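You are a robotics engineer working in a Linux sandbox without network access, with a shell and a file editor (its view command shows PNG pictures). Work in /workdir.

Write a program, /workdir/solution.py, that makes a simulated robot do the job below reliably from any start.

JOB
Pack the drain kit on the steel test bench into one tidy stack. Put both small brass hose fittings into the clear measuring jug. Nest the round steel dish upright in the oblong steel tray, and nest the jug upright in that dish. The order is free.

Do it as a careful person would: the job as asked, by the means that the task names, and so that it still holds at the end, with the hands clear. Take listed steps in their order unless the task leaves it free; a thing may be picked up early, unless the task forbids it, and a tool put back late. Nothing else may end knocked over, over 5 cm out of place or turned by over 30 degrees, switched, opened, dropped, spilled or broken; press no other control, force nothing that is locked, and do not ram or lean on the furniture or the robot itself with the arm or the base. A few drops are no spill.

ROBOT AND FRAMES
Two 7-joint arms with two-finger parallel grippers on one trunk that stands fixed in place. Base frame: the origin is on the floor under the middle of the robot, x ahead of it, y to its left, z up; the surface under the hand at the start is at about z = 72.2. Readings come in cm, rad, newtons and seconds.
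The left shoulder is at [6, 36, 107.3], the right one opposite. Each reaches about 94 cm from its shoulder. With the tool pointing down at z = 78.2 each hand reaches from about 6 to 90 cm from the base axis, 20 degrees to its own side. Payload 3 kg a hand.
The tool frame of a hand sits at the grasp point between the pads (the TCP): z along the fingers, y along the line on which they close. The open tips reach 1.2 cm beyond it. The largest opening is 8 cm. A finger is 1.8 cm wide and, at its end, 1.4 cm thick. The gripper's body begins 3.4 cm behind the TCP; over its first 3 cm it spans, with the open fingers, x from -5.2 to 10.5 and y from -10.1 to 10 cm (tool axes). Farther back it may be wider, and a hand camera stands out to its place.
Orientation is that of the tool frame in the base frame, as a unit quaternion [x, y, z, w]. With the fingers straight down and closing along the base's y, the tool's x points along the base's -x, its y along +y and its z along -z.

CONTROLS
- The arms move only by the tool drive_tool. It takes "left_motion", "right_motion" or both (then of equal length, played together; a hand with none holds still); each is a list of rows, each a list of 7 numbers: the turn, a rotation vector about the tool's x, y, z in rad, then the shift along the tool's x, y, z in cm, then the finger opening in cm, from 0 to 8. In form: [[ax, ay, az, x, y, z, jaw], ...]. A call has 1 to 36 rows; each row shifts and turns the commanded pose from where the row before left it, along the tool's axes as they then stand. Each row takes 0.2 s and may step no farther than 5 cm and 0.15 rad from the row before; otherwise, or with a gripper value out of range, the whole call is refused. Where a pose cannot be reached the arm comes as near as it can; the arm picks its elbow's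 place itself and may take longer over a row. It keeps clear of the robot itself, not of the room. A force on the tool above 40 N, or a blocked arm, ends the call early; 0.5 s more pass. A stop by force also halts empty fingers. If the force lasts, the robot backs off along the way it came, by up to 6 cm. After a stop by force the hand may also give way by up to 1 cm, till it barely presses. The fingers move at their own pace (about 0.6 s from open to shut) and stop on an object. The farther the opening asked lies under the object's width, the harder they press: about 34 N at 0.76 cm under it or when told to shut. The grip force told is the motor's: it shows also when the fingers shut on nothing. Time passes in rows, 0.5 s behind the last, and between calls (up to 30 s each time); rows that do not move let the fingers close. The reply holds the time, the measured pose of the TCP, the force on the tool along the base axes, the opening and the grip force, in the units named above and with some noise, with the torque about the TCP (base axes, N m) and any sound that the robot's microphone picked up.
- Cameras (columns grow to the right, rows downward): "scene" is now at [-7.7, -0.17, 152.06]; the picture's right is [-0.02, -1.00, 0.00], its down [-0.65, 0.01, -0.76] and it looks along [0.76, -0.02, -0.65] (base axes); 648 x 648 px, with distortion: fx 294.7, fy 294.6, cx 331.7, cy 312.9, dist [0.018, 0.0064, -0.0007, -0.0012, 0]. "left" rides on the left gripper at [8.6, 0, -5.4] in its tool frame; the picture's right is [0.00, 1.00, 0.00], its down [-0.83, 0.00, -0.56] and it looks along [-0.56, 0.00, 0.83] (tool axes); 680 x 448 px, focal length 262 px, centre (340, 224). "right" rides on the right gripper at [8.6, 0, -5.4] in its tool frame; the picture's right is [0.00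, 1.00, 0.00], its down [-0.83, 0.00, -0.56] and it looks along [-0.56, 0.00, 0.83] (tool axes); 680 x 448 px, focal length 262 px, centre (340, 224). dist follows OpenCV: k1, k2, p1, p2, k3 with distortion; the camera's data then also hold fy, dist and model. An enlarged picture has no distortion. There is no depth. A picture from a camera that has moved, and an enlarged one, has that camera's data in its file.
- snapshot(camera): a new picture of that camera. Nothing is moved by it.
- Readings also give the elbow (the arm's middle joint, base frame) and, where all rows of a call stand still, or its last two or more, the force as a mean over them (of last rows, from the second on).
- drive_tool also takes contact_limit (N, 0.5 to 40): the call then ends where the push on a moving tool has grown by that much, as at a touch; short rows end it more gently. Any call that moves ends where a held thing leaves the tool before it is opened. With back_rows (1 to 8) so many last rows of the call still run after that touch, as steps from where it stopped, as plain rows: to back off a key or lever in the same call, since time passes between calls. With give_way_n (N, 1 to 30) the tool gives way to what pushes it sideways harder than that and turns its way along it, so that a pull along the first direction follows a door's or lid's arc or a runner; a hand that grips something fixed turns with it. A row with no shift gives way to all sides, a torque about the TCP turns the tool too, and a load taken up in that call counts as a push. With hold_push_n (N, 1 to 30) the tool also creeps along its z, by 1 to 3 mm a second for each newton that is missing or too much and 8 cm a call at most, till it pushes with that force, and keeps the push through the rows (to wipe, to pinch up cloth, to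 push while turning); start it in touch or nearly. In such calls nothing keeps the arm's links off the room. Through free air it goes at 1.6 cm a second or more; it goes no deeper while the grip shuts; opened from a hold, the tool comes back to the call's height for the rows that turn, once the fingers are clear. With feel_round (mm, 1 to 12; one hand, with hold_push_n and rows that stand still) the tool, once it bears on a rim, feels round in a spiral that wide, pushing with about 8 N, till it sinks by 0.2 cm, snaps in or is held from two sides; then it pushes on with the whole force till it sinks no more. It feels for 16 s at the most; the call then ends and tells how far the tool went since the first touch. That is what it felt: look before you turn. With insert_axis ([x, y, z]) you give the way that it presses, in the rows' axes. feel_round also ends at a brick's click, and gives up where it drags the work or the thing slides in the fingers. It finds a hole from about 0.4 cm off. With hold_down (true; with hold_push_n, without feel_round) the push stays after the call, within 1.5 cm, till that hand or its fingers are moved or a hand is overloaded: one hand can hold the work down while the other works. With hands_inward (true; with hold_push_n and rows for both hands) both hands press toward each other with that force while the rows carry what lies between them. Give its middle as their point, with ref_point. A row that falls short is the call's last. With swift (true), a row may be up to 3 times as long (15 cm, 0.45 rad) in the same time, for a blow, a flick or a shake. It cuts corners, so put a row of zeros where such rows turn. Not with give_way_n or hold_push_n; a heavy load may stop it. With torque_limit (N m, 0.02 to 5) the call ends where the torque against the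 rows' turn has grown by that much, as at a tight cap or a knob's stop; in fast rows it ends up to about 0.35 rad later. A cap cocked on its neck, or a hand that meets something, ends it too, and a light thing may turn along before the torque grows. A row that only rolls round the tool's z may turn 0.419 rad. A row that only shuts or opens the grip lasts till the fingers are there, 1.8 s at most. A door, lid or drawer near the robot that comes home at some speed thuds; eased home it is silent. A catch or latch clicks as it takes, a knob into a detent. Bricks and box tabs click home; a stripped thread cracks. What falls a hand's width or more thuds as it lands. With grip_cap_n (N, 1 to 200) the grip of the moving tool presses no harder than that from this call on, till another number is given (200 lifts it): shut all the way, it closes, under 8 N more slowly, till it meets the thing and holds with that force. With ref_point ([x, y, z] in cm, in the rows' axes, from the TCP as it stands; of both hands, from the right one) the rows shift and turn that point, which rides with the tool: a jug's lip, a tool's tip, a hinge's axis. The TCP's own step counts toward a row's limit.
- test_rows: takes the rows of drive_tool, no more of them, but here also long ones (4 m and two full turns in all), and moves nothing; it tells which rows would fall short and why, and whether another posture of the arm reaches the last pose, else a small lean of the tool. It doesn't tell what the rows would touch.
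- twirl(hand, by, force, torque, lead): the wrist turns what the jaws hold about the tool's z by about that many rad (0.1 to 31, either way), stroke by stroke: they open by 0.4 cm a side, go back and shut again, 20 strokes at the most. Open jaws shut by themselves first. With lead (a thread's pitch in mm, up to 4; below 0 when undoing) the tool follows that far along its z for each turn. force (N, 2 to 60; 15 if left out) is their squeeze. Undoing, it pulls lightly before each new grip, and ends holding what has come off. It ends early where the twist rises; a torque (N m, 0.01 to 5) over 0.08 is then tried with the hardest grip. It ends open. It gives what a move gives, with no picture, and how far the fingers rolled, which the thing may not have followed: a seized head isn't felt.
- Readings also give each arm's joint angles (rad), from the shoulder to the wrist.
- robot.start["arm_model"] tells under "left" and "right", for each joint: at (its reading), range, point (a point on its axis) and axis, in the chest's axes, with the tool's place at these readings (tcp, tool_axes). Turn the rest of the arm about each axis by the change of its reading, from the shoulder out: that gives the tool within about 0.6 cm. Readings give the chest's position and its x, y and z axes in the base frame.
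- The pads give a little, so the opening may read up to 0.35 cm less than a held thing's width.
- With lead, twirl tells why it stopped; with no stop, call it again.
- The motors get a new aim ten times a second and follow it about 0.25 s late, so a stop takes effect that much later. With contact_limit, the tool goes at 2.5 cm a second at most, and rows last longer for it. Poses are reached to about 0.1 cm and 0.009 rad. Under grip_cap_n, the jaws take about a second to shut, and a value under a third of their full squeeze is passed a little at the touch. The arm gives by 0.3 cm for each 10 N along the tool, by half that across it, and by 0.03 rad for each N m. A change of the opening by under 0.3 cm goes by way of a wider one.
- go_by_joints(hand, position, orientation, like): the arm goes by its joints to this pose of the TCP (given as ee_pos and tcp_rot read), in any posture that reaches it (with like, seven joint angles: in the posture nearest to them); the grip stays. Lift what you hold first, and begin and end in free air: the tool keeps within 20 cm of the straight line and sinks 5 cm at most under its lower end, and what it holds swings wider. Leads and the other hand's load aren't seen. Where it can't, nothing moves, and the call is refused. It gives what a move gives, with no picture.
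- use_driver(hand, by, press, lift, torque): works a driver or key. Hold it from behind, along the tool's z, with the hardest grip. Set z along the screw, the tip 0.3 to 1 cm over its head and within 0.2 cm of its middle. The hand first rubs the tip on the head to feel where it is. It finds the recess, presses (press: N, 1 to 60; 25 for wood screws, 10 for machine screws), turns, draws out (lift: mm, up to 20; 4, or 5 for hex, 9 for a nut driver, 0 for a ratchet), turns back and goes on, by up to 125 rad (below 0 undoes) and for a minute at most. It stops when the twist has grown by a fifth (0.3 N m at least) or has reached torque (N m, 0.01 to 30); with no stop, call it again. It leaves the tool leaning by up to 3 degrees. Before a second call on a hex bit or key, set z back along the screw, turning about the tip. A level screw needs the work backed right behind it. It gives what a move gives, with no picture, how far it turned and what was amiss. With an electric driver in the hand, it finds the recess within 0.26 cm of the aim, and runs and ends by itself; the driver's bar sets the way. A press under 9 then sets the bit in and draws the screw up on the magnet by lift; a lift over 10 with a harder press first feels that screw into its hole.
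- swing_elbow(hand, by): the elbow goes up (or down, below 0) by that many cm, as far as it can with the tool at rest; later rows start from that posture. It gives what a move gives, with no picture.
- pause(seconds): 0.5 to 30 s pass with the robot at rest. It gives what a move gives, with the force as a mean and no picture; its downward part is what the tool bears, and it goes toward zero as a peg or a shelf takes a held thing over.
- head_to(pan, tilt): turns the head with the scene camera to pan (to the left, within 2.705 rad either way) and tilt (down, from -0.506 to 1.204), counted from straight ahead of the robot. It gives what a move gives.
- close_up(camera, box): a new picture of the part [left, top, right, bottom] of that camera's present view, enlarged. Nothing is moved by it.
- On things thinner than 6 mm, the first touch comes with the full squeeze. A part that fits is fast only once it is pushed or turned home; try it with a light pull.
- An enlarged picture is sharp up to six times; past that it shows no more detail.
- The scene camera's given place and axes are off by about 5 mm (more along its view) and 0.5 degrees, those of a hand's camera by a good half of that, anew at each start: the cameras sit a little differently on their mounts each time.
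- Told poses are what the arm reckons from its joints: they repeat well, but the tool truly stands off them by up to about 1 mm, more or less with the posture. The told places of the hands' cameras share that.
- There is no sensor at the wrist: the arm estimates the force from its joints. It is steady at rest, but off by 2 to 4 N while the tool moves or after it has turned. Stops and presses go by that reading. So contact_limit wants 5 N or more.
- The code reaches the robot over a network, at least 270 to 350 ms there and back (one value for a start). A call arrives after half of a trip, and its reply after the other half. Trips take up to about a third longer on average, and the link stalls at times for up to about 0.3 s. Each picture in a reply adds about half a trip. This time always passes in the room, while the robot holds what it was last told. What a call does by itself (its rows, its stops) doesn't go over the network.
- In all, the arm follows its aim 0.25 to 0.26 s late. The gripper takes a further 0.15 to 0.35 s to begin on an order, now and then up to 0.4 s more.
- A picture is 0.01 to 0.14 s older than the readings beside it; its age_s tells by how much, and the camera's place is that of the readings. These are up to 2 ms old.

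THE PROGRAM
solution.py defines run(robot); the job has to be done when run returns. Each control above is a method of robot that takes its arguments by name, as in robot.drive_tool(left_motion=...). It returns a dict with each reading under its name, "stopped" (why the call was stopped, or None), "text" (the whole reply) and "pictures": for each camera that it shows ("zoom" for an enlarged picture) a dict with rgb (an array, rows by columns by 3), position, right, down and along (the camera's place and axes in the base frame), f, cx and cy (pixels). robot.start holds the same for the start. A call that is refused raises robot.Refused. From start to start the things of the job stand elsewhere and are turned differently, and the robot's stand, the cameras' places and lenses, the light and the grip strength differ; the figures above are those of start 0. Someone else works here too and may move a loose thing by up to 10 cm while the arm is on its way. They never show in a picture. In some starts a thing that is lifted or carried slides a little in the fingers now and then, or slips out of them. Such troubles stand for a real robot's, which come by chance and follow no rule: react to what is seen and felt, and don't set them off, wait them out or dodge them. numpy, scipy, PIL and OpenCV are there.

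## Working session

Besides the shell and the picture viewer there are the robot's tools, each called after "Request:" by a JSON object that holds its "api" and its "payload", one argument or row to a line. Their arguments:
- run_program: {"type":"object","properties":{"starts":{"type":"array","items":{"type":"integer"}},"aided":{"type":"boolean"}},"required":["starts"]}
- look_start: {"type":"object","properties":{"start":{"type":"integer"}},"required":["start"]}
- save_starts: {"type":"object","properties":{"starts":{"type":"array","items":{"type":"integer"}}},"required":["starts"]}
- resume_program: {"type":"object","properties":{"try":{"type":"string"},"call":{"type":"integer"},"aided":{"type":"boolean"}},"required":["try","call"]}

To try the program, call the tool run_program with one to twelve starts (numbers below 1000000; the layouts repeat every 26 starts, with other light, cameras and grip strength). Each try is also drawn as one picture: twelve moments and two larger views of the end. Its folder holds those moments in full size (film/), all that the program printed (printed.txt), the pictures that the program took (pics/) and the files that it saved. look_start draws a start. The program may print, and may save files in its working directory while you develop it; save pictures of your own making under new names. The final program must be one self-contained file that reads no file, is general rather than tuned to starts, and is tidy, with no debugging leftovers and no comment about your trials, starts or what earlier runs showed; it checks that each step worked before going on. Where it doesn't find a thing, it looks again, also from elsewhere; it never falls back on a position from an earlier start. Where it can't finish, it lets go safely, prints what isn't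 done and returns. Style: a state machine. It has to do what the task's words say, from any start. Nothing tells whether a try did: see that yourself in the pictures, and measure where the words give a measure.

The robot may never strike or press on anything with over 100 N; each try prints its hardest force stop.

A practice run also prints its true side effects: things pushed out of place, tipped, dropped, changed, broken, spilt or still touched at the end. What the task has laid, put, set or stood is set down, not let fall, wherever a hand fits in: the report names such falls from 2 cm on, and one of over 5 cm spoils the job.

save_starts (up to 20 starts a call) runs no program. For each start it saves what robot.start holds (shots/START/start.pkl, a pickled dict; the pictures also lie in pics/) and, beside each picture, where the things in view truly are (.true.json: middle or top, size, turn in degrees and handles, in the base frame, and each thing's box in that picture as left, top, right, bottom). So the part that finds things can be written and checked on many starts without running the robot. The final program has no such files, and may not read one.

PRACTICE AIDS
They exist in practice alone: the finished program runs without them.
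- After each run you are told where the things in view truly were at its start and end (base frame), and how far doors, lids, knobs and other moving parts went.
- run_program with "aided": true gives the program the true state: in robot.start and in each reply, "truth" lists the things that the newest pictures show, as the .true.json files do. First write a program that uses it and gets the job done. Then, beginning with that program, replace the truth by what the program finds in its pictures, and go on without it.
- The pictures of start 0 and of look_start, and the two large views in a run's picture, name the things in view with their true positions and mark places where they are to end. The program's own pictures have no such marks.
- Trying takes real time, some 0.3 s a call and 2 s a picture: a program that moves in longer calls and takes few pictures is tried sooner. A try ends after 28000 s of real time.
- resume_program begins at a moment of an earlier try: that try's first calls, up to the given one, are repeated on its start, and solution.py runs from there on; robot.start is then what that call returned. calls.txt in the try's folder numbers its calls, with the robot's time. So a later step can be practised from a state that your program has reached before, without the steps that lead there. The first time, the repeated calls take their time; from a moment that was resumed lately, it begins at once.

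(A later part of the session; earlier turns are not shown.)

Request:
{"api": "run_program", "payload": {
  "starts": [2,3,23,5,6,8,9,10,11,24],
  "aided": true
}}

```text
start 2: the program ran to its end; ended at 609 s after 244 calls; force stops 0; side effects: none; picture: runs/028_start2/film.png
truly, at the start (base frame, cm): brass hose nipple middle [66.0, -37.1, 73.9], turned -134.0 degrees; jug top [67.2, -7.2, 72.6], turned 177.0 degrees; brass hose union middle [62.7, 14.7, 73.7], turned 87.0 degrees; steel parts dish middle [66.9, 31.7, 74.3], turned -16.0 degrees; drip tray top [91.5, 21.9, 72.6], turned 175.0 degrees; measuring jug middle [65.7, -7.1, 79.4], turned 177.0 degrees; parts dish top [66.9, 31.7, 73.6], turned -16.0 degrees; motor shaft middle [67.8, -39.4, 83.5], turned to 0.0 degrees (shut 0.0, open 360.0)
truly, at the end (base frame, cm): brass hose nipple middle [67.2, -4.6, 74.3], turned 63.0 degrees; jug top [67.2, -7.2, 72.6], turned 177.0 degrees; brass hose union middle [67.6, -8.5, 74.1], turned 161.0 degrees; steel parts dish middle [92.9, 21.6, 75.7], turned 97.0 degrees; drip tray top [91.5, 21.9, 72.6], turned 175.0 degrees; measuring jug middle [65.7, -7.1, 79.4], turned 177.0 degrees; parts dish top [93.1, 21.6, 75.0], turned 97.0 degrees
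truly, parts that move: motor shaft turns from 0 (shut) to 360 (open) degrees: 0 at the start, 0 to 0 on the way, 0 at the end; drive isolator turns from 0 (shut) to 90 (open) degrees: 0 at the start, 0 to 0 on the way, 0 at the end
choose: no hand can get at the dish
choose: no hand can get at the dish
choose: no hand can get at the dish
choose: no hand can get at the dish
choose: no hand can get at the dish
choose: no hand can get at the dish
choose: no hand can get at the dish
choose: no hand can get at the dish
choose: no hand can get at the dish
choose: no hand can get at the dish
choose: no hand can get at the dish
choose: no hand can get at the dish
choose: no hand can get at the dish
Not done: the dish into the tray; the jug into the dish

start 3: the program ran to its end; ended at 282 s after 126 calls; force stops 0; side effects: none; picture: runs/028_start3/film.png
truly, at the start (base frame, cm): brass hose nipple middle [42.2, -37.0, 73.9], turned 112.0 degrees; jug top [33.7, -11.1, 72.6], turned -120.0 degrees; brass hose union middle [33.8, 7.3, 73.7], turned -125.0 degrees; steel parts dish middle [36.9, 34.5, 74.3], turned 110.0 degrees; drip tray top [58.7, 34.8, 72.6], turned 85.0 degrees; measuring jug middle [33.0, -12.4, 79.4], turned -120.0 degrees; parts dish top [36.9, 34.5, 73.6], turned 110.0 degrees; steel drip tray middle [58.7, 34.8, 73.9], turned 85.0 degrees; black spray gun middle [55.3, -6.8, 73.8], turned -80.0 degrees
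truly, at the end (base frame, cm): brass hose nipple middle [57.8, 31.7, 78.1], turned -148.0 degrees; jug top [58.7, 34.6, 76.3], turned -30.0 degrees; brass hose union middle [58.5, 35.1, 77.8], turned -78.0 degrees; steel parts dish middle [58.8, 34.8, 76.6], turned 106.0 degrees; drip tray top [58.5, 35.0, 72.6], turned 85.0 degrees; measuring jug middle [60.0, 34.0, 83.2], turned -30.0 degrees; parts dish top [58.8, 34.8, 75.9], turned 106.0 degrees; motor shaft middle [37.8, -59.4, 83.5], turned to 0.0 degrees (shut 0.0, open 360.0)
truly, parts that move: motor shaft turns from 0 (shut) to 360 (open) degrees: 0 at the start, 0 to 0 on the way, 0 at the end
The drain kit is packed.

start 23: the program ran to its end; ended at 287 s after 121 calls; force stops 0; side effects: none; picture: runs/028_start23/film.png
truly, at the start (base frame, cm): brass hose nipple middle [45.2, -49.4, 73.9], turned -143.0 degrees; jug top [46.4, -15.3, 72.6], turned 106.0 degrees; brass hose union middle [47.9, 7.1, 73.7], turned 108.0 degrees; steel parts dish middle [54.3, 38.2, 74.3], turned 49.0 degrees; drip tray top [71.4, 14.7, 72.6], turned -123.0 degrees; measuring jug middle [46.0, -13.9, 79.4], turned 106.0 degrees; parts dish top [54.3, 38.2, 73.6], turned 49.0 degrees; black spray gun middle [65.3, -17.3, 73.8], turned -80.0 degrees; motor shaft middle [47.8, -49.4, 83.5], turned to 0.0 degrees (shut 0.0, open 360.0); drive isolator middle [88.6, -1.1, 120.9], turned to 0.0 degrees (shut 0.0, open 90.0); black filter housing middle [82.0, -11.9, 76.6], turned -90.0 degrees; steel drip tray middle [71.4, 14.7, 73.9], turned -123.0 degrees
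truly, at the end (base frame, cm): brass hose nipple middle [71.5, 15.3, 80.6], turned -18.0 degrees; jug top [71.6, 14.9, 76.3], turned -109.0 degrees; brass hose union middle [71.7, 15.3, 77.8], turned -67.0 degrees; steel parts dish middle [71.6, 14.6, 76.6], turned 174.0 degrees; drip tray top [71.4, 14.6, 72.6], turned -123.0 degrees; measuring jug middle [70.9, 13.5, 83.2], turned -109.0 degrees; parts dish top [71.6, 14.6, 75.9], turned 174.0 degrees; motor shaft middle [47.8, -49.4, 83.5], turned to 0.0 degrees (shut 0.0, open 360.0)
truly, parts that move: motor shaft turns from 0 (shut) to 360 (open) degrees: 0 at the start, 0 to 0 on the way, 0 at the end; drive isolator turns from 0 (shut) to 90 (open) degrees: 0 at the start, 0 to 0 on the way, 0 at the end
grasp: the fingers did not close on the fitting
The drain kit is packed.

start 5: the program ran to its end; ended at 252 s after 107 calls; force stops 0; side effects: none; picture: runs/028_start5/film.png
truly, at the start (base frame, cm): brass hose nipple middle [57.5, -26.4, 73.9], turned 133.0 degrees; jug top [57.0, -4.3, 72.6], turned -90.0 degrees; brass hose union middle [50.6, 14.9, 73.7], turned 129.0 degrees; steel parts dish middle [81.3, 39.2, 74.3], turned -55.0 degrees; drip tray top [65.5, 14.0, 72.6], turned 73.0 degrees; measuring jug middle [57.0, -5.8, 79.4], turned -90.0 degrees; parts dish top [81.3, 39.2, 73.6], turned -55.0 degrees; speed dial of the drive middle [97.5, -39.6, 113.9], turned to 0.0 degrees (shut 0.0, open 240.0); stop key of the drive middle [97.5, -41.2, 118.9], slid to -0.0 (shut 0.0, open 0.4); motor shaft middle [57.8, -39.4, 83.5], turned to 0.0 degrees (shut 0.0, open 360.0); drive isolator middle [98.6, 8.9, 120.9], turned to 0.0 degrees (shut 0.0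, open 90.0)
truly, at the end (base frame, cm): brass hose nipple middle [65.0, 13.5, 80.9], turned -149.0 degrees; jug top [65.9, 13.7, 76.3], turned 50.0 degrees; brass hose union middle [64.9, 13.1, 77.8], turned -136.0 degrees; steel parts dish middle [65.7, 13.9, 76.6], turned -81.0 degrees; drip tray top [65.5, 14.0, 72.6], turned 73.0 degrees; measuring jug middle [66.8, 14.9, 83.2], turned 50.0 degrees; parts dish top [65.7, 13.9, 75.9], turned -81.0 degrees
truly, parts that move: speed dial of the drive turns from 0 (shut) to 240 (open) degrees: 0 at the start, 0 to 0 on the way, 0 at the end; stop key of the drive slides from 0 (shut) to 4 (open) mm: -0 at the start, -0 to -0 on the way, -0 at the end; motor shaft turns from 0 (shut) to 360 (open) degrees: 0 at the start, 0 to 0 on the way, 0 at the end; drive isolator turns from 0 (shut) to 90 (open) degrees: 0 at the start, 0 to 0 on the way, 0 at the end
The drain kit is packed.

start 6: the program ran to its end; ended at 345 s after 138 calls; force stops 0; side effects: none; picture: runs/028_start6/film.png
truly, at the start (base frame, cm): brass hose nipple middle [67.3, -35.3, 73.9], turned 43.0 degrees; jug top [51.9, -10.6, 72.6], turned -90.0 degrees; brass hose union middle [52.4, 15.0, 73.7], turned 179.0 degrees; steel parts dish middle [57.7, 31.2, 74.3], turned -59.0 degrees; drip tray top [81.6, 16.3, 72.6], turned 46.0 degrees; measuring jug middle [51.9, -12.1, 79.4], turned -90.0 degrees; parts dish top [57.7, 31.2, 73.6], turned -59.0 degrees
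truly, at the end (base frame, cm): brass hose nipple middle [79.1, 17.1, 77.9], turned 91.0 degrees; jug top [81.9, 16.4, 76.3], turned -177.0 degrees; brass hose union middle [82.9, 13.9, 77.8], turned -127.0 degrees; steel parts dish middle [82.0, 16.3, 76.6], turned 72.0 degrees; drip tray top [81.6, 16.3, 72.6], turned 46.0 degrees; measuring jug middle [80.2, 16.2, 83.1], turned -177.0 degrees; parts dish top [82.0, 16.3, 75.9], turned 72.0 degrees
truly, parts that move: motor shaft turns from 0 (shut) to 360 (open) degrees: 0 at the start, 0 to 0 on the way, 0 at the end; drive isolator turns from 0 (shut) to 90 (open) degrees: 0 at the start, 0 to 0 on the way, 0 at the end
carry: the right arm stopped: stopped in row 11 (right hand): the held thing left the tool; the commanded pose
grasp: the fingers did not close on the fitting
The drain kit is packed.

start 8: the program ran to its end; ended at 214 s after 96 calls; force stops 0; side effects: none; picture: runs/028_start8/film.png
truly, at the start (base frame, cm): brass hose nipple middle [47.5, -46.1, 73.9], turned -98.0 degrees; jug top [52.3, -19.5, 72.6], turned -101.0 degrees; brass hose union middle [67.0, -5.7, 73.7], turned 65.0 degrees; steel parts dish middle [52.2, 8.4, 74.3], turned 170.0 degrees; drip tray top [83.9, 0.0, 72.6], turned 133.0 degrees; measuring jug middle [52.0, -20.9, 79.4], turned -101.0 degrees; parts dish top [52.2, 8.4, 73.6], turned 170.0 degrees; motor shaft middle [57.8, -59.4, 83.5], turned to 0.0 degrees (shut 0.0, open 360.0)
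truly, at the end (base frame, cm): brass hose nipple middle [82.6, -1.9, 77.8], turned 40.0 degrees; jug top [84.4, 0.1, 76.3], turned 123.0 degrees; brass hose union middle [85.1, 0.5, 77.8], turned 12.0 degrees; steel parts dish middle [84.0, 0.0, 76.6], turned 166.0 degrees; drip tray top [83.9, 0.0, 72.6], turned 133.0 degrees; measuring jug middle [83.5, 1.3, 83.1], turned 123.0 degrees; parts dish top [84.0, 0.0, 75.9], turned 166.0 degrees
truly, parts that move: motor shaft turns from 0 (shut) to 360 (open) degrees: 0 at the start, 0 to 0 on the way, 0 at the end; drive isolator turns from 0 (shut) to 90 (open) degrees: 0 at the start, 0 to 0 on the way, 0 at the end
The drain kit is packed.

start 9: the program ran to its end; ended at 258 s after 120 calls; force stops 0; side effects: none; picture: runs/028_start9/film.png
truly, at the start (base frame, cm): brass hose nipple middle [55.3, -36.4, 73.9], turned -104.0 degrees; jug top [57.4, -1.2, 72.6], turned -35.0 degrees; brass hose union middle [60.0, 19.9, 73.7], turned -145.0 degrees; steel parts dish middle [58.6, 42.3, 74.3], turned 34.0 degrees; drip tray top [84.1, 28.0, 72.6], turned -13.0 degrees; measuring jug middle [58.6, -2.1, 79.4], turned -35.0 degrees; parts dish top [58.6, 42.3, 73.6], turned 34.0 degrees; drive isolator middle [103.6, -1.1, 120.9], turned to 0.0 degrees (shut 0.0, open 90.0)
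truly, at the end (base frame, cm): brass hose nipple middle [87.5, 28.7, 78.1], turned -84.0 degrees; jug top [84.6, 28.2, 76.3], turned -89.0 degrees; brass hose union middle [84.4, 27.9, 77.8], turned 160.0 degrees; steel parts dish middle [84.4, 28.1, 76.6], turned 104.0 degrees; drip tray top [84.2, 27.9, 72.6], turned -13.0 degrees; measuring jug middle [84.5, 26.8, 83.2], turned -89.0 degrees; parts dish top [84.4, 28.1, 75.9], turned 104.0 degrees
truly, parts that move: drive isolator turns from 0 (shut) to 90 (open) degrees: 0 at the start, 0 to 0 on the way, 0 at the end; motor shaft turns from 0 (shut) to 360 (open) degrees: 0 at the start, 0 to 0 on the way, 0 at the end
The drain kit is packed.

start 10: the program ran to its end; ended at 214 s after 98 calls; force stops 0; side effects: none; picture: runs/028_start10/film.png
truly, at the start (base frame, cm): brass hose nipple middle [53.5, -46.8, 73.9], turned 111.0 degrees; jug top [60.2, -10.8, 72.6], turned 93.0 degrees; brass hose union middle [62.6, 8.8, 73.7], turned 167.0 degrees; steel parts dish middle [64.7, 42.2, 74.3], turned -37.0 degrees; drip tray top [83.1, 14.1, 72.6], turned -67.0 degrees; measuring jug middle [60.1, -9.4, 79.4], turned 93.0 degrees; parts dish top [64.7, 42.2, 73.6], turned -37.0 degrees; motor shaft middle [62.8, -49.4, 83.5], turned to 0.0 degrees (shut 0.0, open 360.0); black spray gun middle [80.3, -17.1, 73.8], turned -80.0 degrees
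truly, at the end (base frame, cm): brass hose nipple middle [83.9, 11.9, 77.8], turned -177.0 degrees; jug top [83.8, 14.5, 76.3], turned 128.0 degrees; brass hose union middle [83.9, 15.6, 77.8], turned -136.0 degrees; steel parts dish middle [83.7, 14.4, 76.6], turned -174.0 degrees; drip tray top [83.1, 14.2, 72.6], turned -67.0 degrees; measuring jug middle [82.9, 15.7, 83.2], turned 128.0 degrees; parts dish top [83.7, 14.4, 75.9], turned -174.0 degrees
truly, parts that move: motor shaft turns from 0 (shut) to 360 (open) degrees: 0 at the start, 0 to 0 on the way, 0 at the end; drive isolator turns from 0 (shut) to 90 (open) degrees: 0 at the start, 0 to 0 on the way, 0 at the end
The drain kit is packed.

start 11: the program ran to its end; ended at 271 s after 122 calls; force stops 0; side effects: none; picture: runs/028_start11/film.png
truly, at the start (base frame, cm): brass hose nipple middle [53.3, -34.8, 73.9], turned -86.0 degrees; jug top [56.8, -16.5, 72.6], turned 14.0 degrees; brass hose union middle [73.9, 15.9, 73.7], turned 51.0 degrees; steel parts dish middle [57.0, 25.3, 74.3], turned -7.0 degrees; drip tray top [88.3, 15.8, 72.6], turned 16.0 degrees; measuring jug middle [58.2, -16.2, 79.4], turned 14.0 degrees; parts dish top [57.0, 25.3, 73.6], turned -7.0 degrees
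truly, at the end (base frame, cm): brass hose nipple middle [88.5, 16.3, 81.0], turned -20.0 degrees; jug top [88.4, 16.1, 76.3], turned 108.0 degrees; brass hose union middle [88.4, 16.2, 77.8], turned -124.0 degrees; steel parts dish middle [88.4, 15.8, 76.6], turned 5.0 degrees; drip tray top [88.3, 15.8, 72.6], turned 16.0 degrees; measuring jug middle [87.9, 17.6, 83.1], turned 108.0 degrees; parts dish top [88.4, 15.8, 75.9], turned 5.0 degrees
truly, parts that move: motor shaft turns from 0 (shut) to 360 (open) degrees: 0 at the start, 0 to 0 on the way, 0 at the end; drive isolator turns from 0 (shut) to 90 (open) degrees: 0 at the start, 0 to 0 on the way, 0 at the end
carry: the left arm stopped: stopped in row 19 (left hand): the held thing left the tool; the commanded pose i
The drain kit is packed.

start 24: the program ran to its end; ended at 543 s after 270 calls; force stops 0; side effects: none; picture: runs/028_start24/film.png
truly, at the start (base frame, cm): brass hose nipple middle [59.3, -50.8, 73.9], turned -23.0 degrees; jug top [61.0, -29.4, 72.6], turned 95.0 degrees; brass hose union middle [72.8, 4.3, 73.7], turned 87.0 degrees; steel parts dish middle [76.4, 37.4, 74.3], turned -79.0 degrees; drip tray top [90.4, 5.1, 72.6], turned -107.0 degrees; measuring jug middle [60.9, -28.0, 79.4], turned 95.0 degrees; parts dish top [76.4, 37.4, 73.6], turned -79.0 degrees; motor shaft middle [67.8, -54.4, 83.5], turned to 0.0 degrees (shut 0.0, open 360.0)
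truly, at the end (base frame, cm): brass hose nipple middle [59.3, -50.8, 73.9], turned -23.0 degrees; jug top [91.9, 2.4, 76.6], turned 120.0 degrees; brass hose union middle [91.7, 4.9, 78.0], turned 124.0 degrees; steel parts dish middle [91.5, 6.3, 75.6], turned -123.0 degrees; drip tray top [90.5, 5.2, 72.6], turned -107.0 degrees; measuring jug middle [90.4, 4.4, 83.1], turned 120.0 degrees; parts dish top [91.5, 6.5, 75.0], turned -123.0 degrees
truly, parts that move: motor shaft turns from 0 (shut) to 360 (open) degrees: 0 at the start, 0 to 0 on the way, 0 at the end; drive isolator turns from 0 (shut) to 90 (open) degrees: 0 at the start, 0 to 0 on the way, 0 at the end
approach: no fitting shows there from close by
choose: no hand can get at the fitting
choose: no hand can get at the fitting
choose: no hand can get at the fitting
choose: no hand can get at the fitting
choose: no hand can get at the fitting
lift: the jug cannot be put there as it is held
recover: the jug cannot be put there as it is held
grasp: the left arm stopped: stopped in row 14 (left hand): the force on the tool changed by as much as was as
grasp: the left arm stopped: stopped in row 14 (left hand): the force on the tool changed by as much as was as
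survey: the jug is not to be seen
survey: the jug is not to be seen
survey: the jug is not to be seen
Not done: both fittings into the jug; the dish into the tray; the jug into the dish
```

```bash
cd /workdir; grep -n "takes the dish" runs/028_start2/dbg.txt | head -2; awk '/takes the dish/{f=1} f' runs/028_start2/dbg.txt | head -28 | cut -c1-170; echo ------; cat runs/028_start24/dbg.txt | grep -v "bench sh\|confirm .* True.*72.2 \]\|survey $\|recover $" | cut -c1-170 | head -100
```

```text
31:the left hand takes the dish to the tray
58:the left hand takes the dish to the tray
the left hand takes the dish to the tray
#46 t128 approach left cost 1.3 [73.2  33.74 75.3 ] lean 13 yaw -75 jaw 3.0 j5 0.1
   #52 confirm dish True sh 0.65 seen 1.00 [67.32 32.04 72.2 ] y0 t0.0 err [0.42 0.34 0.  ] truetilt 0
#52 t144 grasp left cost 1.3 [73.98 33.84 75.3 ] lean 13 yaw -75 jaw 3.0 j5 0.1
#55 t155 lift gap 0.37 F [-2.  -1.1  4.6] at [74.06 33.75 75.47]
   #57 in hand dish sh 0.41 seen 0.77 [67.69 32.39 74.99] y-2 t6.6 err [-0.05 -0.27 -0.33] truetilt 7 gap 0.26
#57 t157 carry left cost 1.0 [86.78 27.59 78.04] lean 19 yaw 44 jaw 1.6 j5 0.3
   #60 in hand dish sh 0.35 seen 0.65 [91.03 22.51 77.71] y118 t4.2 err [ 0.1   0.35 -0.2 ] truetilt 3 gap 0.26
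   #61 confirm tray True sh 0.69 seen 0.41 [91.3  22.11 72.2 ] y175 t0.0 err [-0.2   0.21  0.  ] truetilt 0 dyaw -0.0
#61 t164 carry left cost 1.1 [86.85 26.94 78.16] lean 17 yaw 45 jaw 1.6 j5 0.2
   #64 in hand dish sh 0.39 seen 0.72 [90.88 22.19 77.68] y117 t1.8 err [-0.37  0.34 -0.22] truetilt 3 gap 0.26
   #65 confirm tray True sh 0.73 seen 0.38 [91.27 22.09 72.2 ] y175 t0.0 err [-0.23  0.19  0.  ] truetilt 0 dyaw -0.2
#65 t168 perch left cost 0.9 [87.17 26.92 77.97] lean 19 yaw 46 jaw 1.6 j5 0.2
   #67 perch sh 0.49/0.76 seen 0.37 rel [ 0.22 -0.03  6.79] tilt 0.3 true [-0.12  0.19  6.6 ] tilt 2 cam [11.41  1.2  12.83] trayh 0.00
   #69 perch sh 0.48/0.79 seen 0.37 rel [-0.01 -0.05  6.41] tilt 0.2 true [-0.32  0.17  6.2 ] tilt 1 cam [11.16  1.13 12.34] trayh 0.02
#71 t176 release gap 0.26 F [ 0.4 -1.5 -1.8] at [87.42 26.82 77.8 ]
   #74 confirm dish True sh 0.67 seen 1.00 [93.06 21.75 73.89] y175 t13.0 err [-0.31  0.21  0.23] truetilt 14
#74 t181 choose gap 1.55 F [-1.   0.7 -1.4] at [84.03 29.83 91.01]
choose: no hand can get at the dish
#74 t181 recover 
#74 t181 survey 
   #80 bench sh 0.48 seen 1.04 [ 55.87 -13.73  72.2 ] y-0 t0.0
   #81 confirm dish True sh 0.77 seen 1.00 [92.79 21.6  74.16] y0 t13.3 err [-0.59  0.05  0.5 ] truetilt 14
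   #82 confirm tray True sh 0.85 seen 0.67 [91.35 22.34 72.2 ] y175 t0.0 err [-0.15  0.44  0.  ] truetilt 0 dyaw 0.1
   #83 confirm jug True sh 0.48 seen 1.00 [66.72 -6.94 72.2 ] y177 t0.0 err [-0.48  0.26  0.  ] truetilt 0 dyaw -0.1
   fittings [] doubtful 2 clutter 453
#83 t197 choose 
the left hand takes the dish to the tray
------
#0 t0 first_look 
   fittings [(array([72.88,  4.21]), 'union err [ 0.08 -0.09] dyaw 3 tilt 0'), (array([ 59.26, -50.9 ]), 'nipple err [-0.04 -0.1 ] dyaw -7 tilt 0')] doubtful 2 clutter 75
#9 t14 choose 
the right hand takes the fitting to the jug
#9 t14 approach right cost 0.2 [72.88  4.21 74.09] lean 10 yaw 30 jaw 5.2 j5 -0.0
   #15 fitting U sh 0.54 seen 1.00 [72.79  4.25] union err [-0.01 -0.05] dyaw 1 tilt 0
#15 t36 grasp right cost 0.2 [72.79  4.25 74.09] lean 10 yaw 28 jaw 5.2 j5 -0.0
#18 t48 lift gap 3.35 F [ 0.2 -0.5  1.6] at [72.76  4.23 74.15]
#19 t50 carry right cost 0.0 [ 61.16 -29.38  84.3 ] lean 0 yaw 28 jaw 4.6 j5 0.0
#22 t56 drop_in right cost 0.0 [ 61.09 -29.41  84.3 ] lean 0 yaw 28 jaw 4.6 j5 0.0
   #26 in jug 1 area 10.5 mid [-0.34  0.52] true [array([-0.38,  0.42]), array([-21.29,   2.74])]
#26 t65 choose gap 4.64 F [-1.2  0.5 -0.9] at [ 61.09 -29.52  98.2 ]
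the right hand takes the fitting to the jug
#26 t65 approach right cost 0.9 [ 59.26 -50.9   74.19] lean 20 yaw 30 jaw 5.2 j5 0.7
approach: no fitting shows there from close by
#30 t73 recover gap 5.24 F [ 1.3 -0.3  0.7] at [ 55.16 -53.23  87.34]
   fittings [] doubtful 4 clutter 598
#41 t87 choose 
#41 t87 count 
   #47 in jug 1 area 10.6 mid [-0.43  0.67] true [array([-0.37,  0.42]), array([-21.26,   3.01])]
#47 t102 choose 
#47 t102 choose 
choose: no hand can get at the fitting
   fittings [] doubtful 3 clutter 843
#56 t117 choose 
#56 t117 count 
   #62 in jug 1 area 10.5 mid [-0.43  0.66] true [array([-0.38,  0.42]), array([-21.26,   2.97])]
#62 t133 choose 
#62 t133 choose 
choose: no hand can get at the fitting
   fittings [] doubtful 3 clutter 722
#71 t148 choose 
#71 t148 count 
   #77 in jug 1 area 10.4 mid [-0.43  0.68] true [array([-0.37,  0.43]), array([-21.23,   3.16])]
#77 t162 choose 
#77 t162 choose 
choose: no hand can get at the fitting
   fittings [] doubtful 4 clutter 602
#86 t178 choose 
#86 t178 count 
   #92 in jug 1 area 10.4 mid [-0.44  0.68] true [array([-0.38,  0.42]), array([-21.26,   2.94])]
#92 t193 choose 
#92 t193 choose 
choose: no hand can get at the fitting
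   fittings [] doubtful 3 clutter 854
#101 t208 choose 
#101 t208 count 
   #107 in jug 1 area 10.5 mid [-0.44  0.68] true [array([-0.37,  0.42]), array([-21.25,   3.05])]
#107 t224 choose 
#107 t224 choose 
choose: no hand can get at the fitting
   fittings [] doubtful 2 clutter 745
#116 t239 choose 
#116 t239 count 
   #122 in jug 1 area 10.5 mid [-0.43  0.69] true [array([-0.37,  0.42]), array([-21.26,   3.01])]
#122 t254 choose 
the left hand takes the dish to the tray
#122 t254 approach left cost 0.1 [69.39 37.51 75.3 ] lean 13 yaw -90 jaw 3.0 j5 0.0
#128 t268 grasp left cost 0.0 [69.61 37.52 75.3 ] lean 13 yaw -90 jaw 3.0 j5 0.0
#131 t279 lift gap 0.54 F [-0.4 -1.1  4.4] at [69.69 37.52 75.63]
   #133 in hand dish sh 0.49 seen 0.63 [76.48 37.23 75.38] y-2 t6.6 err [ 0.31 -0.21 -0.03] truetilt 7 gap 0.46
#133 t281 carry left cost 0.8 [85.55 10.18 77.69] lean 19 yaw -135 jaw 1.6 j5 0.2
   #136 in hand dish sh 0.61 seen 0.59 [90.71  5.3  77.82] y-44 t0.6 err [ 0.31 -0.12  0.12] truetilt 2 gap 0.46
#137 t287 perch left cost 0.8 [85.46 10.08 77.49] lean 19 yaw -135 jaw 1.6 j5 0.2
   #139 perch sh 0.54/0.63 seen 0.43 rel [-0.08  0.1   6.33] tilt 0.4 true [0.07 0.12 6.3 ] tilt 1 cam [11.6   3.92 12.12] trayh 0.50
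#141 t293 release gap 0.43 F [-1.2 -0.9  4.4] at [85.68 10.01 78.04]
   #144 confirm dish True sh 0.67 seen 1.00 [90.91  5.21 75.13] y-45 t0.1 err [0.1  0.12 0.63] truetilt 1
#144 t298 choose gap 1.65 F [-0.5 -0.2  0.6] at [82.2  13.16 90.76]
the left hand takes the jug to the dish
#144 t298 approach left cost 4.1 [ 55.56 -29.66  85.28] lean 24 yaw -88 jaw 3.0 j5 0.3
#147 t305 grasp left cost 4.2 [ 55.42 -29.24  85.28] lean 24 yaw -89 jaw 3.0 j5 0.3
#150 t316 lift gap 0.43 F [0.8 0.3 0.9] at [ 55.42 -29.31  85.27]
   #152 in hand jug sh 0.40 seen 0.56 [ 61.02 -28.67  76.53] y95 t1.9 err [0.12 0.53 0.43] truetilt 1 dyaw -2.7 gap 0.43
   #153 in jug 2 area 15.2 mid [-1.08  0.16] true [array([-0.36,  0.43]), array([-21.36,   3.57])]
lift: the jug cannot be put there as it is held
#153 t318 recover gap 0.43 F [-1.4  1.2 -3.3] at [ 55.45 -29.27  89.29]
recover: the jug cannot be put there as it is held
#153 t318 recover gap 0.43 F [-1.4  1.2 -3.3] at [ 55.45 -29.27  89.29]
#153 t318 carry left cost 1.7 [ 60.3  -10.74  85.05] lean 23 yaw -43 jaw 2.2 j5 -0.1
   #155 MOVED brass hose union [60.5, -29.6, 78.0] -> [64.2, -7.9, 76.7] tilt 3
   #155 MOVED measuring jug [60.8, -27.7, 83.3] -> [62.9, -6.1, 81.9] tilt 3
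   #156 in hand jug sh 0.53 seen 0.58 [63.8  -6.9  75.11] y138 t3.5 err [-0.3   0.4   0.41] truetilt 3 dyaw -6.8 gap 0.41
#156 t323 carry left cost 0.8 [ 59.81 -10.96  84.83] lean 22 yaw -44 jaw 2.2 j5 -0.2
   #159 in hand jug sh 0.55 seen 0.58 [63.28 -6.35 75.31] y138 t0.9 err [-0.32  0.35  0.61] truetilt 0 dyaw -7.4 gap 0.41
#159 t326 set_down left cost 0.6 [ 59.74 -10.87  84.63] lean 22 yaw -45 jaw 2.2 j5 -0.2
   #160 MOVED brass hose union [63.7, -7.4, 76.6] -> [63.8, -7.4, 74.6] tilt 1
   #160 MOVED measuring jug [62.4, -5.9, 82.0] -> [62.4, -5.9, 79.9] tilt 1
   touch True [-3.4, -3.9, -4.5, -4.4, -1.7]
#165 t337 release gap 0.41 F [-2.2 -1.3  0.3] at [ 59.78 -10.88  85.34]
#168 t342 survey gap 2.19 F [-0.1  0.8 -1.7] at [54.98 -8.43 98.08]
   #175 confirm dish True sh 0.81 seen 1.00 [90.7   4.99 74.5 ] y0 t0.6 err [-0.12 -0.12  0.  ] truetilt 1
   #176 confirm tray False sh 0.42 seen 0.99 [106.88  32.12  72.2 ] y-1 t0.0 err [16.48 26.92  0.  ] truetilt 0 dyaw 106.4
   fittings [] doubtful 4 clutter 604
#178 t355 choose gap 2.19 F [-0.5  0.9 -0.4] at [ 67.97  27.16 110.21]
#178 t355 count 
   #184 in jug 1 area 11.3 mid [-0.47  0.51] true [array([-0.5,  0.5]), array([-23.15,  37.9 ])]
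#184 t373 choose 
the left hand takes the jug to the dish
#184 t373 approach left cost 4.0 [ 60.48 -11.3   85.28] lean 24 yaw -39 jaw 3.0 j5 -0.2
#187 t379 grasp left cost 4.0 [ 59.91 -10.88  85.28] lean 24 yaw -38 jaw 3.0 j5 -0.3
```

```bash
cd /workdir && grep -h "perch sh" runs/028_*/dbg.txt | cut -c1-150; for s in 3 23 5 6 8 9 10 11; do echo "== $s"; grep -h "MOVED\|left the tool" runs/028_start$s/dbg.txt | cut -c1-150; tail -9 runs/028_start$s/dbg.txt | grep "confirm\|touch\|in jug" | cut -c1-150; done
```

```text
   #63 perch sh 0.53/0.84 seen 0.40 rel [-0.05  0.07  6.62] tilt 0.1 true [ 0.07 -0.58  6.3 ] tilt 1 cam [ 5.01 10.95 12.35] trayh -0.17
   #85 perch sh 0.49/0.80 seen 0.44 rel [-0.47 -0.18  6.55] tilt 0.5 true [-0.47 -0.17  6.5 ] tilt 0 cam [ 6.14 10.49 12.83] trayh -0.35
   #87 perch sh 0.54/0.83 seen 0.39 rel [-0.   -0.04  6.41] tilt 0.4 true [ 0.1  -0.03  6.3 ] tilt 1 cam [ 6.67 10.58 12.77] trayh -0.35
   #67 perch sh 0.49/0.76 seen 0.37 rel [ 0.22 -0.03  6.79] tilt 0.3 true [-0.12  0.19  6.6 ] tilt 2 cam [11.41  1.2  12.83] trayh 0.00
   #69 perch sh 0.48/0.79 seen 0.37 rel [-0.01 -0.05  6.41] tilt 0.2 true [-0.32  0.17  6.2 ] tilt 1 cam [11.16  1.13 12.34] trayh 0.02
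   #84 perch sh 0.53/0.78 seen 0.37 rel [0.09 0.11 6.45] tilt 0.4 true [ 0.06 -0.08  6.3 ] tilt 1 cam [-5.16  9.93 13.06] trayh -0.02
   #139 perch sh 0.54/0.63 seen 0.43 rel [-0.08  0.1   6.33] tilt 0.4 true [0.07 0.12 6.3 ] tilt 1 cam [11.6   3.92 12.12] trayh 0.50
   #60 perch sh 0.38/0.74 seen 0.46 rel [ 0.03 -0.12  6.42] tilt 0.2 true [ 0.22 -0.28  6.3 ] tilt 1 cam [-11.84   1.56  12.36] trayh -0.08
   #82 perch sh 0.54/0.79 seen 0.37 rel [ 0.01 -0.06  6.59] tilt 0.2 true [-0.17 -0.32  6.4 ] tilt 2 cam [-1.73 11.45 14.23] trayh -0.19
   #66 perch sh 0.53/0.70 seen 0.43 rel [0.3  0.09 6.12] tilt 1.0 true [ 0.32 -0.    6.  ] tilt 1 cam [10.02  6.42 12.25] trayh 0.39
   #68 perch sh 0.53/0.67 seen 0.44 rel [0.09 0.12 6.44] tilt 0.4 true [ 0.03 -0.1   6.3 ] tilt 1 cam [ 9.78  6.5  12.34] trayh 0.39
   #108 perch sh 0.48/0.64 seen 0.47 rel [-0.01  0.12  6.83] tilt 0.3 true [ 0.14 -0.14  6.5 ] tilt 1 cam [-8.34  8.36 13.1 ] trayh -0.44
   #60 perch sh 0.47/0.71 seen 0.47 rel [ 0.05 -0.14  6.57] tilt 0.5 true [ 0.   -0.14  6.5 ] tilt 0 cam [-8.35  8.19 13.02] trayh -0.30
   #65 perch sh 0.55/0.86 seen 0.47 rel [ 0.04 -0.04  6.15] tilt 0.2 true [-0.31  0.44  6.  ] tilt 2 cam [11.85 -2.46 11.32] trayh 0.41
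   #84 perch sh 0.97/0.80 seen 0.48 rel [ 0.04 -0.09  6.21] tilt 0.1 true [-0.13 -0.34  6.1 ] tilt 0 cam [9.56 7.46 8.79] trayh 0.19
== 3
   #108 confirm dish True sh 0.63 seen 1.00 [58.74 34.78 74.5 ] y85 t0.8 err [-0.04  0.    0.  ] truetilt 1
   touch True [-1.4, -2.4, -2.4, -1.8, -1.9, -2.3, -2.5, -2.4, -2.7, -1.1, -0.1]
   #123 confirm dish True sh 0.68 seen 1.00 [58.79 34.74 74.51] y85 t0.9 err [-0.02 -0.03  0.01] truetilt 1
   #124 confirm jug True sh 0.45 seen 1.00 [58.75 34.51 75.86] y-32 t0.9 err [ 0.05 -0.09 -0.04] truetilt 1 dyaw -1.8
== 23
   #17 MOVED brass hose union [47.9, 7.1, 73.7] -> [51.9, 3.1, 73.7] tilt 0
   #56 MOVED brass hose nipple [45.2, -49.4, 73.9] -> [44.7, -48.4, 74.1] tilt 6
   #103 confirm dish True sh 0.60 seen 1.00 [71.39 14.17 74.79] y56 t0.7 err [-0.23 -0.44  0.29] truetilt 1
   touch True [-3.7, -2.8, -3.3, -3.1, -2.5, -1.8, -2.3, -3.2, -2.1, -0.7, 1.2]
   #118 confirm dish True sh 0.74 seen 1.00 [71.43 14.17 74.83] y56 t1.5 err [-0.22 -0.43  0.32] truetilt 1
   #119 confirm jug True sh 0.55 seen 1.00 [71.4  14.51 76.04] y-107 t1.4 err [-0.2  -0.39  0.14] truetilt 1 dyaw 2.1
== 5
   #37 MOVED brass hose nipple [57.5, -26.4, 73.9] -> [57.0, -27.4, 74.0] tilt 0
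   #82 MOVED measuring jug [57.0, -5.8, 79.4] -> [57.0, -4.7, 79.4] tilt 0
   #90 confirm dish True sh 0.62 seen 1.00 [64.99 13.26 74.38] y73 t0.3 err [-0.7  -0.64 -0.12] truetilt 0
   touch True [-3.2, -2.0, -2.9, -4.9, -2.6, -5.3, -3.3, -3.0, -1.3]
   #103 confirm dish True sh 0.74 seen 1.00 [65.   13.23 74.4 ] y73 t0.6 err [-0.72 -0.66 -0.1 ] truetilt 1
   #104 confirm jug True sh 0.59 seen 1.00 [65.23 13.12 75.76] y47 t0.8 err [-0.67 -0.58 -0.14] truetilt 1 dyaw -3.2
== 6
carry: the right arm stopped: stopped in row 11 (right hand): the held thing left the tool; the commanded pose is now the measured one
   #61 MOVED brass hose nipple [67.3, -35.3, 73.9] -> [75.1, -36.2, 73.9] tilt 0
   #127 confirm dish True sh 0.52 seen 1.00 [82.27 16.42 74.49] y134 t3.1 err [ 0.18  0.04 -0.01] truetilt 2
   touch True [-3.4, -1.6, 1.7]
   #134 confirm dish True sh 0.80 seen 1.00 [82.23 16.38 74.54] y46 t2.1 err [0.17 0.03 0.04] truetilt 2
   #135 confirm jug True sh 0.38 seen 1.00 [82.13 16.54 75.8 ] y-169 t3.0 err [ 0.23  0.14 -0.1 ] truetilt 2 dyaw 7.7
== 8
   #79 confirm dish True sh 0.60 seen 1.00 [84.21  0.13 74.56] y133 t0.1 err [0.22 0.13 0.06] truetilt 0
   touch True [-1.8, -1.6, -2.0, -2.0, -2.4, -2.6, -2.9, -1.9, -1.0, 2.8]
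   #93 confirm dish True sh 0.80 seen 1.00 [84.28  0.1  74.62] y133 t0.6 err [0.26 0.09 0.12] truetilt 0
   #94 confirm jug True sh 0.44 seen 1.00 [84.72  0.14 75.76] y121 t0.5 err [ 0.32  0.04 -0.14] truetilt 0 dyaw -2.5
== 9
   #103 confirm dish True sh 0.68 seen 1.00 [84.24 28.4  75.18] y167 t1.0 err [-0.17  0.27  0.68] truetilt 1
   touch True [-2.9, -2.5, -3.0, -2.7, -2.7, -3.3, -3.6, -3.6, -3.5, -1.4]
   #117 confirm dish True sh 0.77 seen 1.00 [84.22 28.43 75.24] y167 t0.5 err [-0.19  0.32  0.74] truetilt 1
   #118 confirm jug True sh 0.60 seen 1.00 [84.47 28.49 76.48] y-87 t0.4 err [-0.13  0.29  0.58] truetilt 1 dyaw 2.0
== 10
   #82 confirm dish True sh 0.67 seen 1.00 [83.78 14.99 74.49] y-135 t1.2 err [ 0.08  0.55 -0.01] truetilt 1
   touch True [-2.4, -3.6, -4.3, -2.1, -3.6, -3.8, -3.5, -2.0, 1.0]
   #95 confirm dish True sh 0.67 seen 1.00 [83.83 14.96 74.52] y-135 t0.9 err [0.16 0.56 0.02] truetilt 0
   #96 confirm jug True sh 0.58 seen 1.00 [84.   15.04 75.76] y126 t0.0 err [ 0.2   0.54 -0.14] truetilt 0 dyaw -2.5
== 11
carry: the left arm stopped: stopped in row 19 (left hand): the held thing left the tool; the commanded pose is now the measured one
   #106 confirm dish True sh 0.67 seen 1.00 [88.32 16.33 74.39] y17 t0.8 err [-0.07  0.5  -0.11] truetilt 1
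   touch True [-2.2, -1.9, -2.0, -2.2, -1.8, -2.4, -1.1, -0.5, 1.2]
   #119 confirm dish True sh 0.72 seen 1.00 [88.35 16.33 74.45] y17 t0.4 err [-0.06  0.52 -0.05] truetilt 1
   #120 confirm jug True sh 0.56 seen 1.00 [88.54 16.58 75.64] y107 t0.9 err [ 0.14  0.48 -0.26] truetilt 1 dyaw -1.5
```

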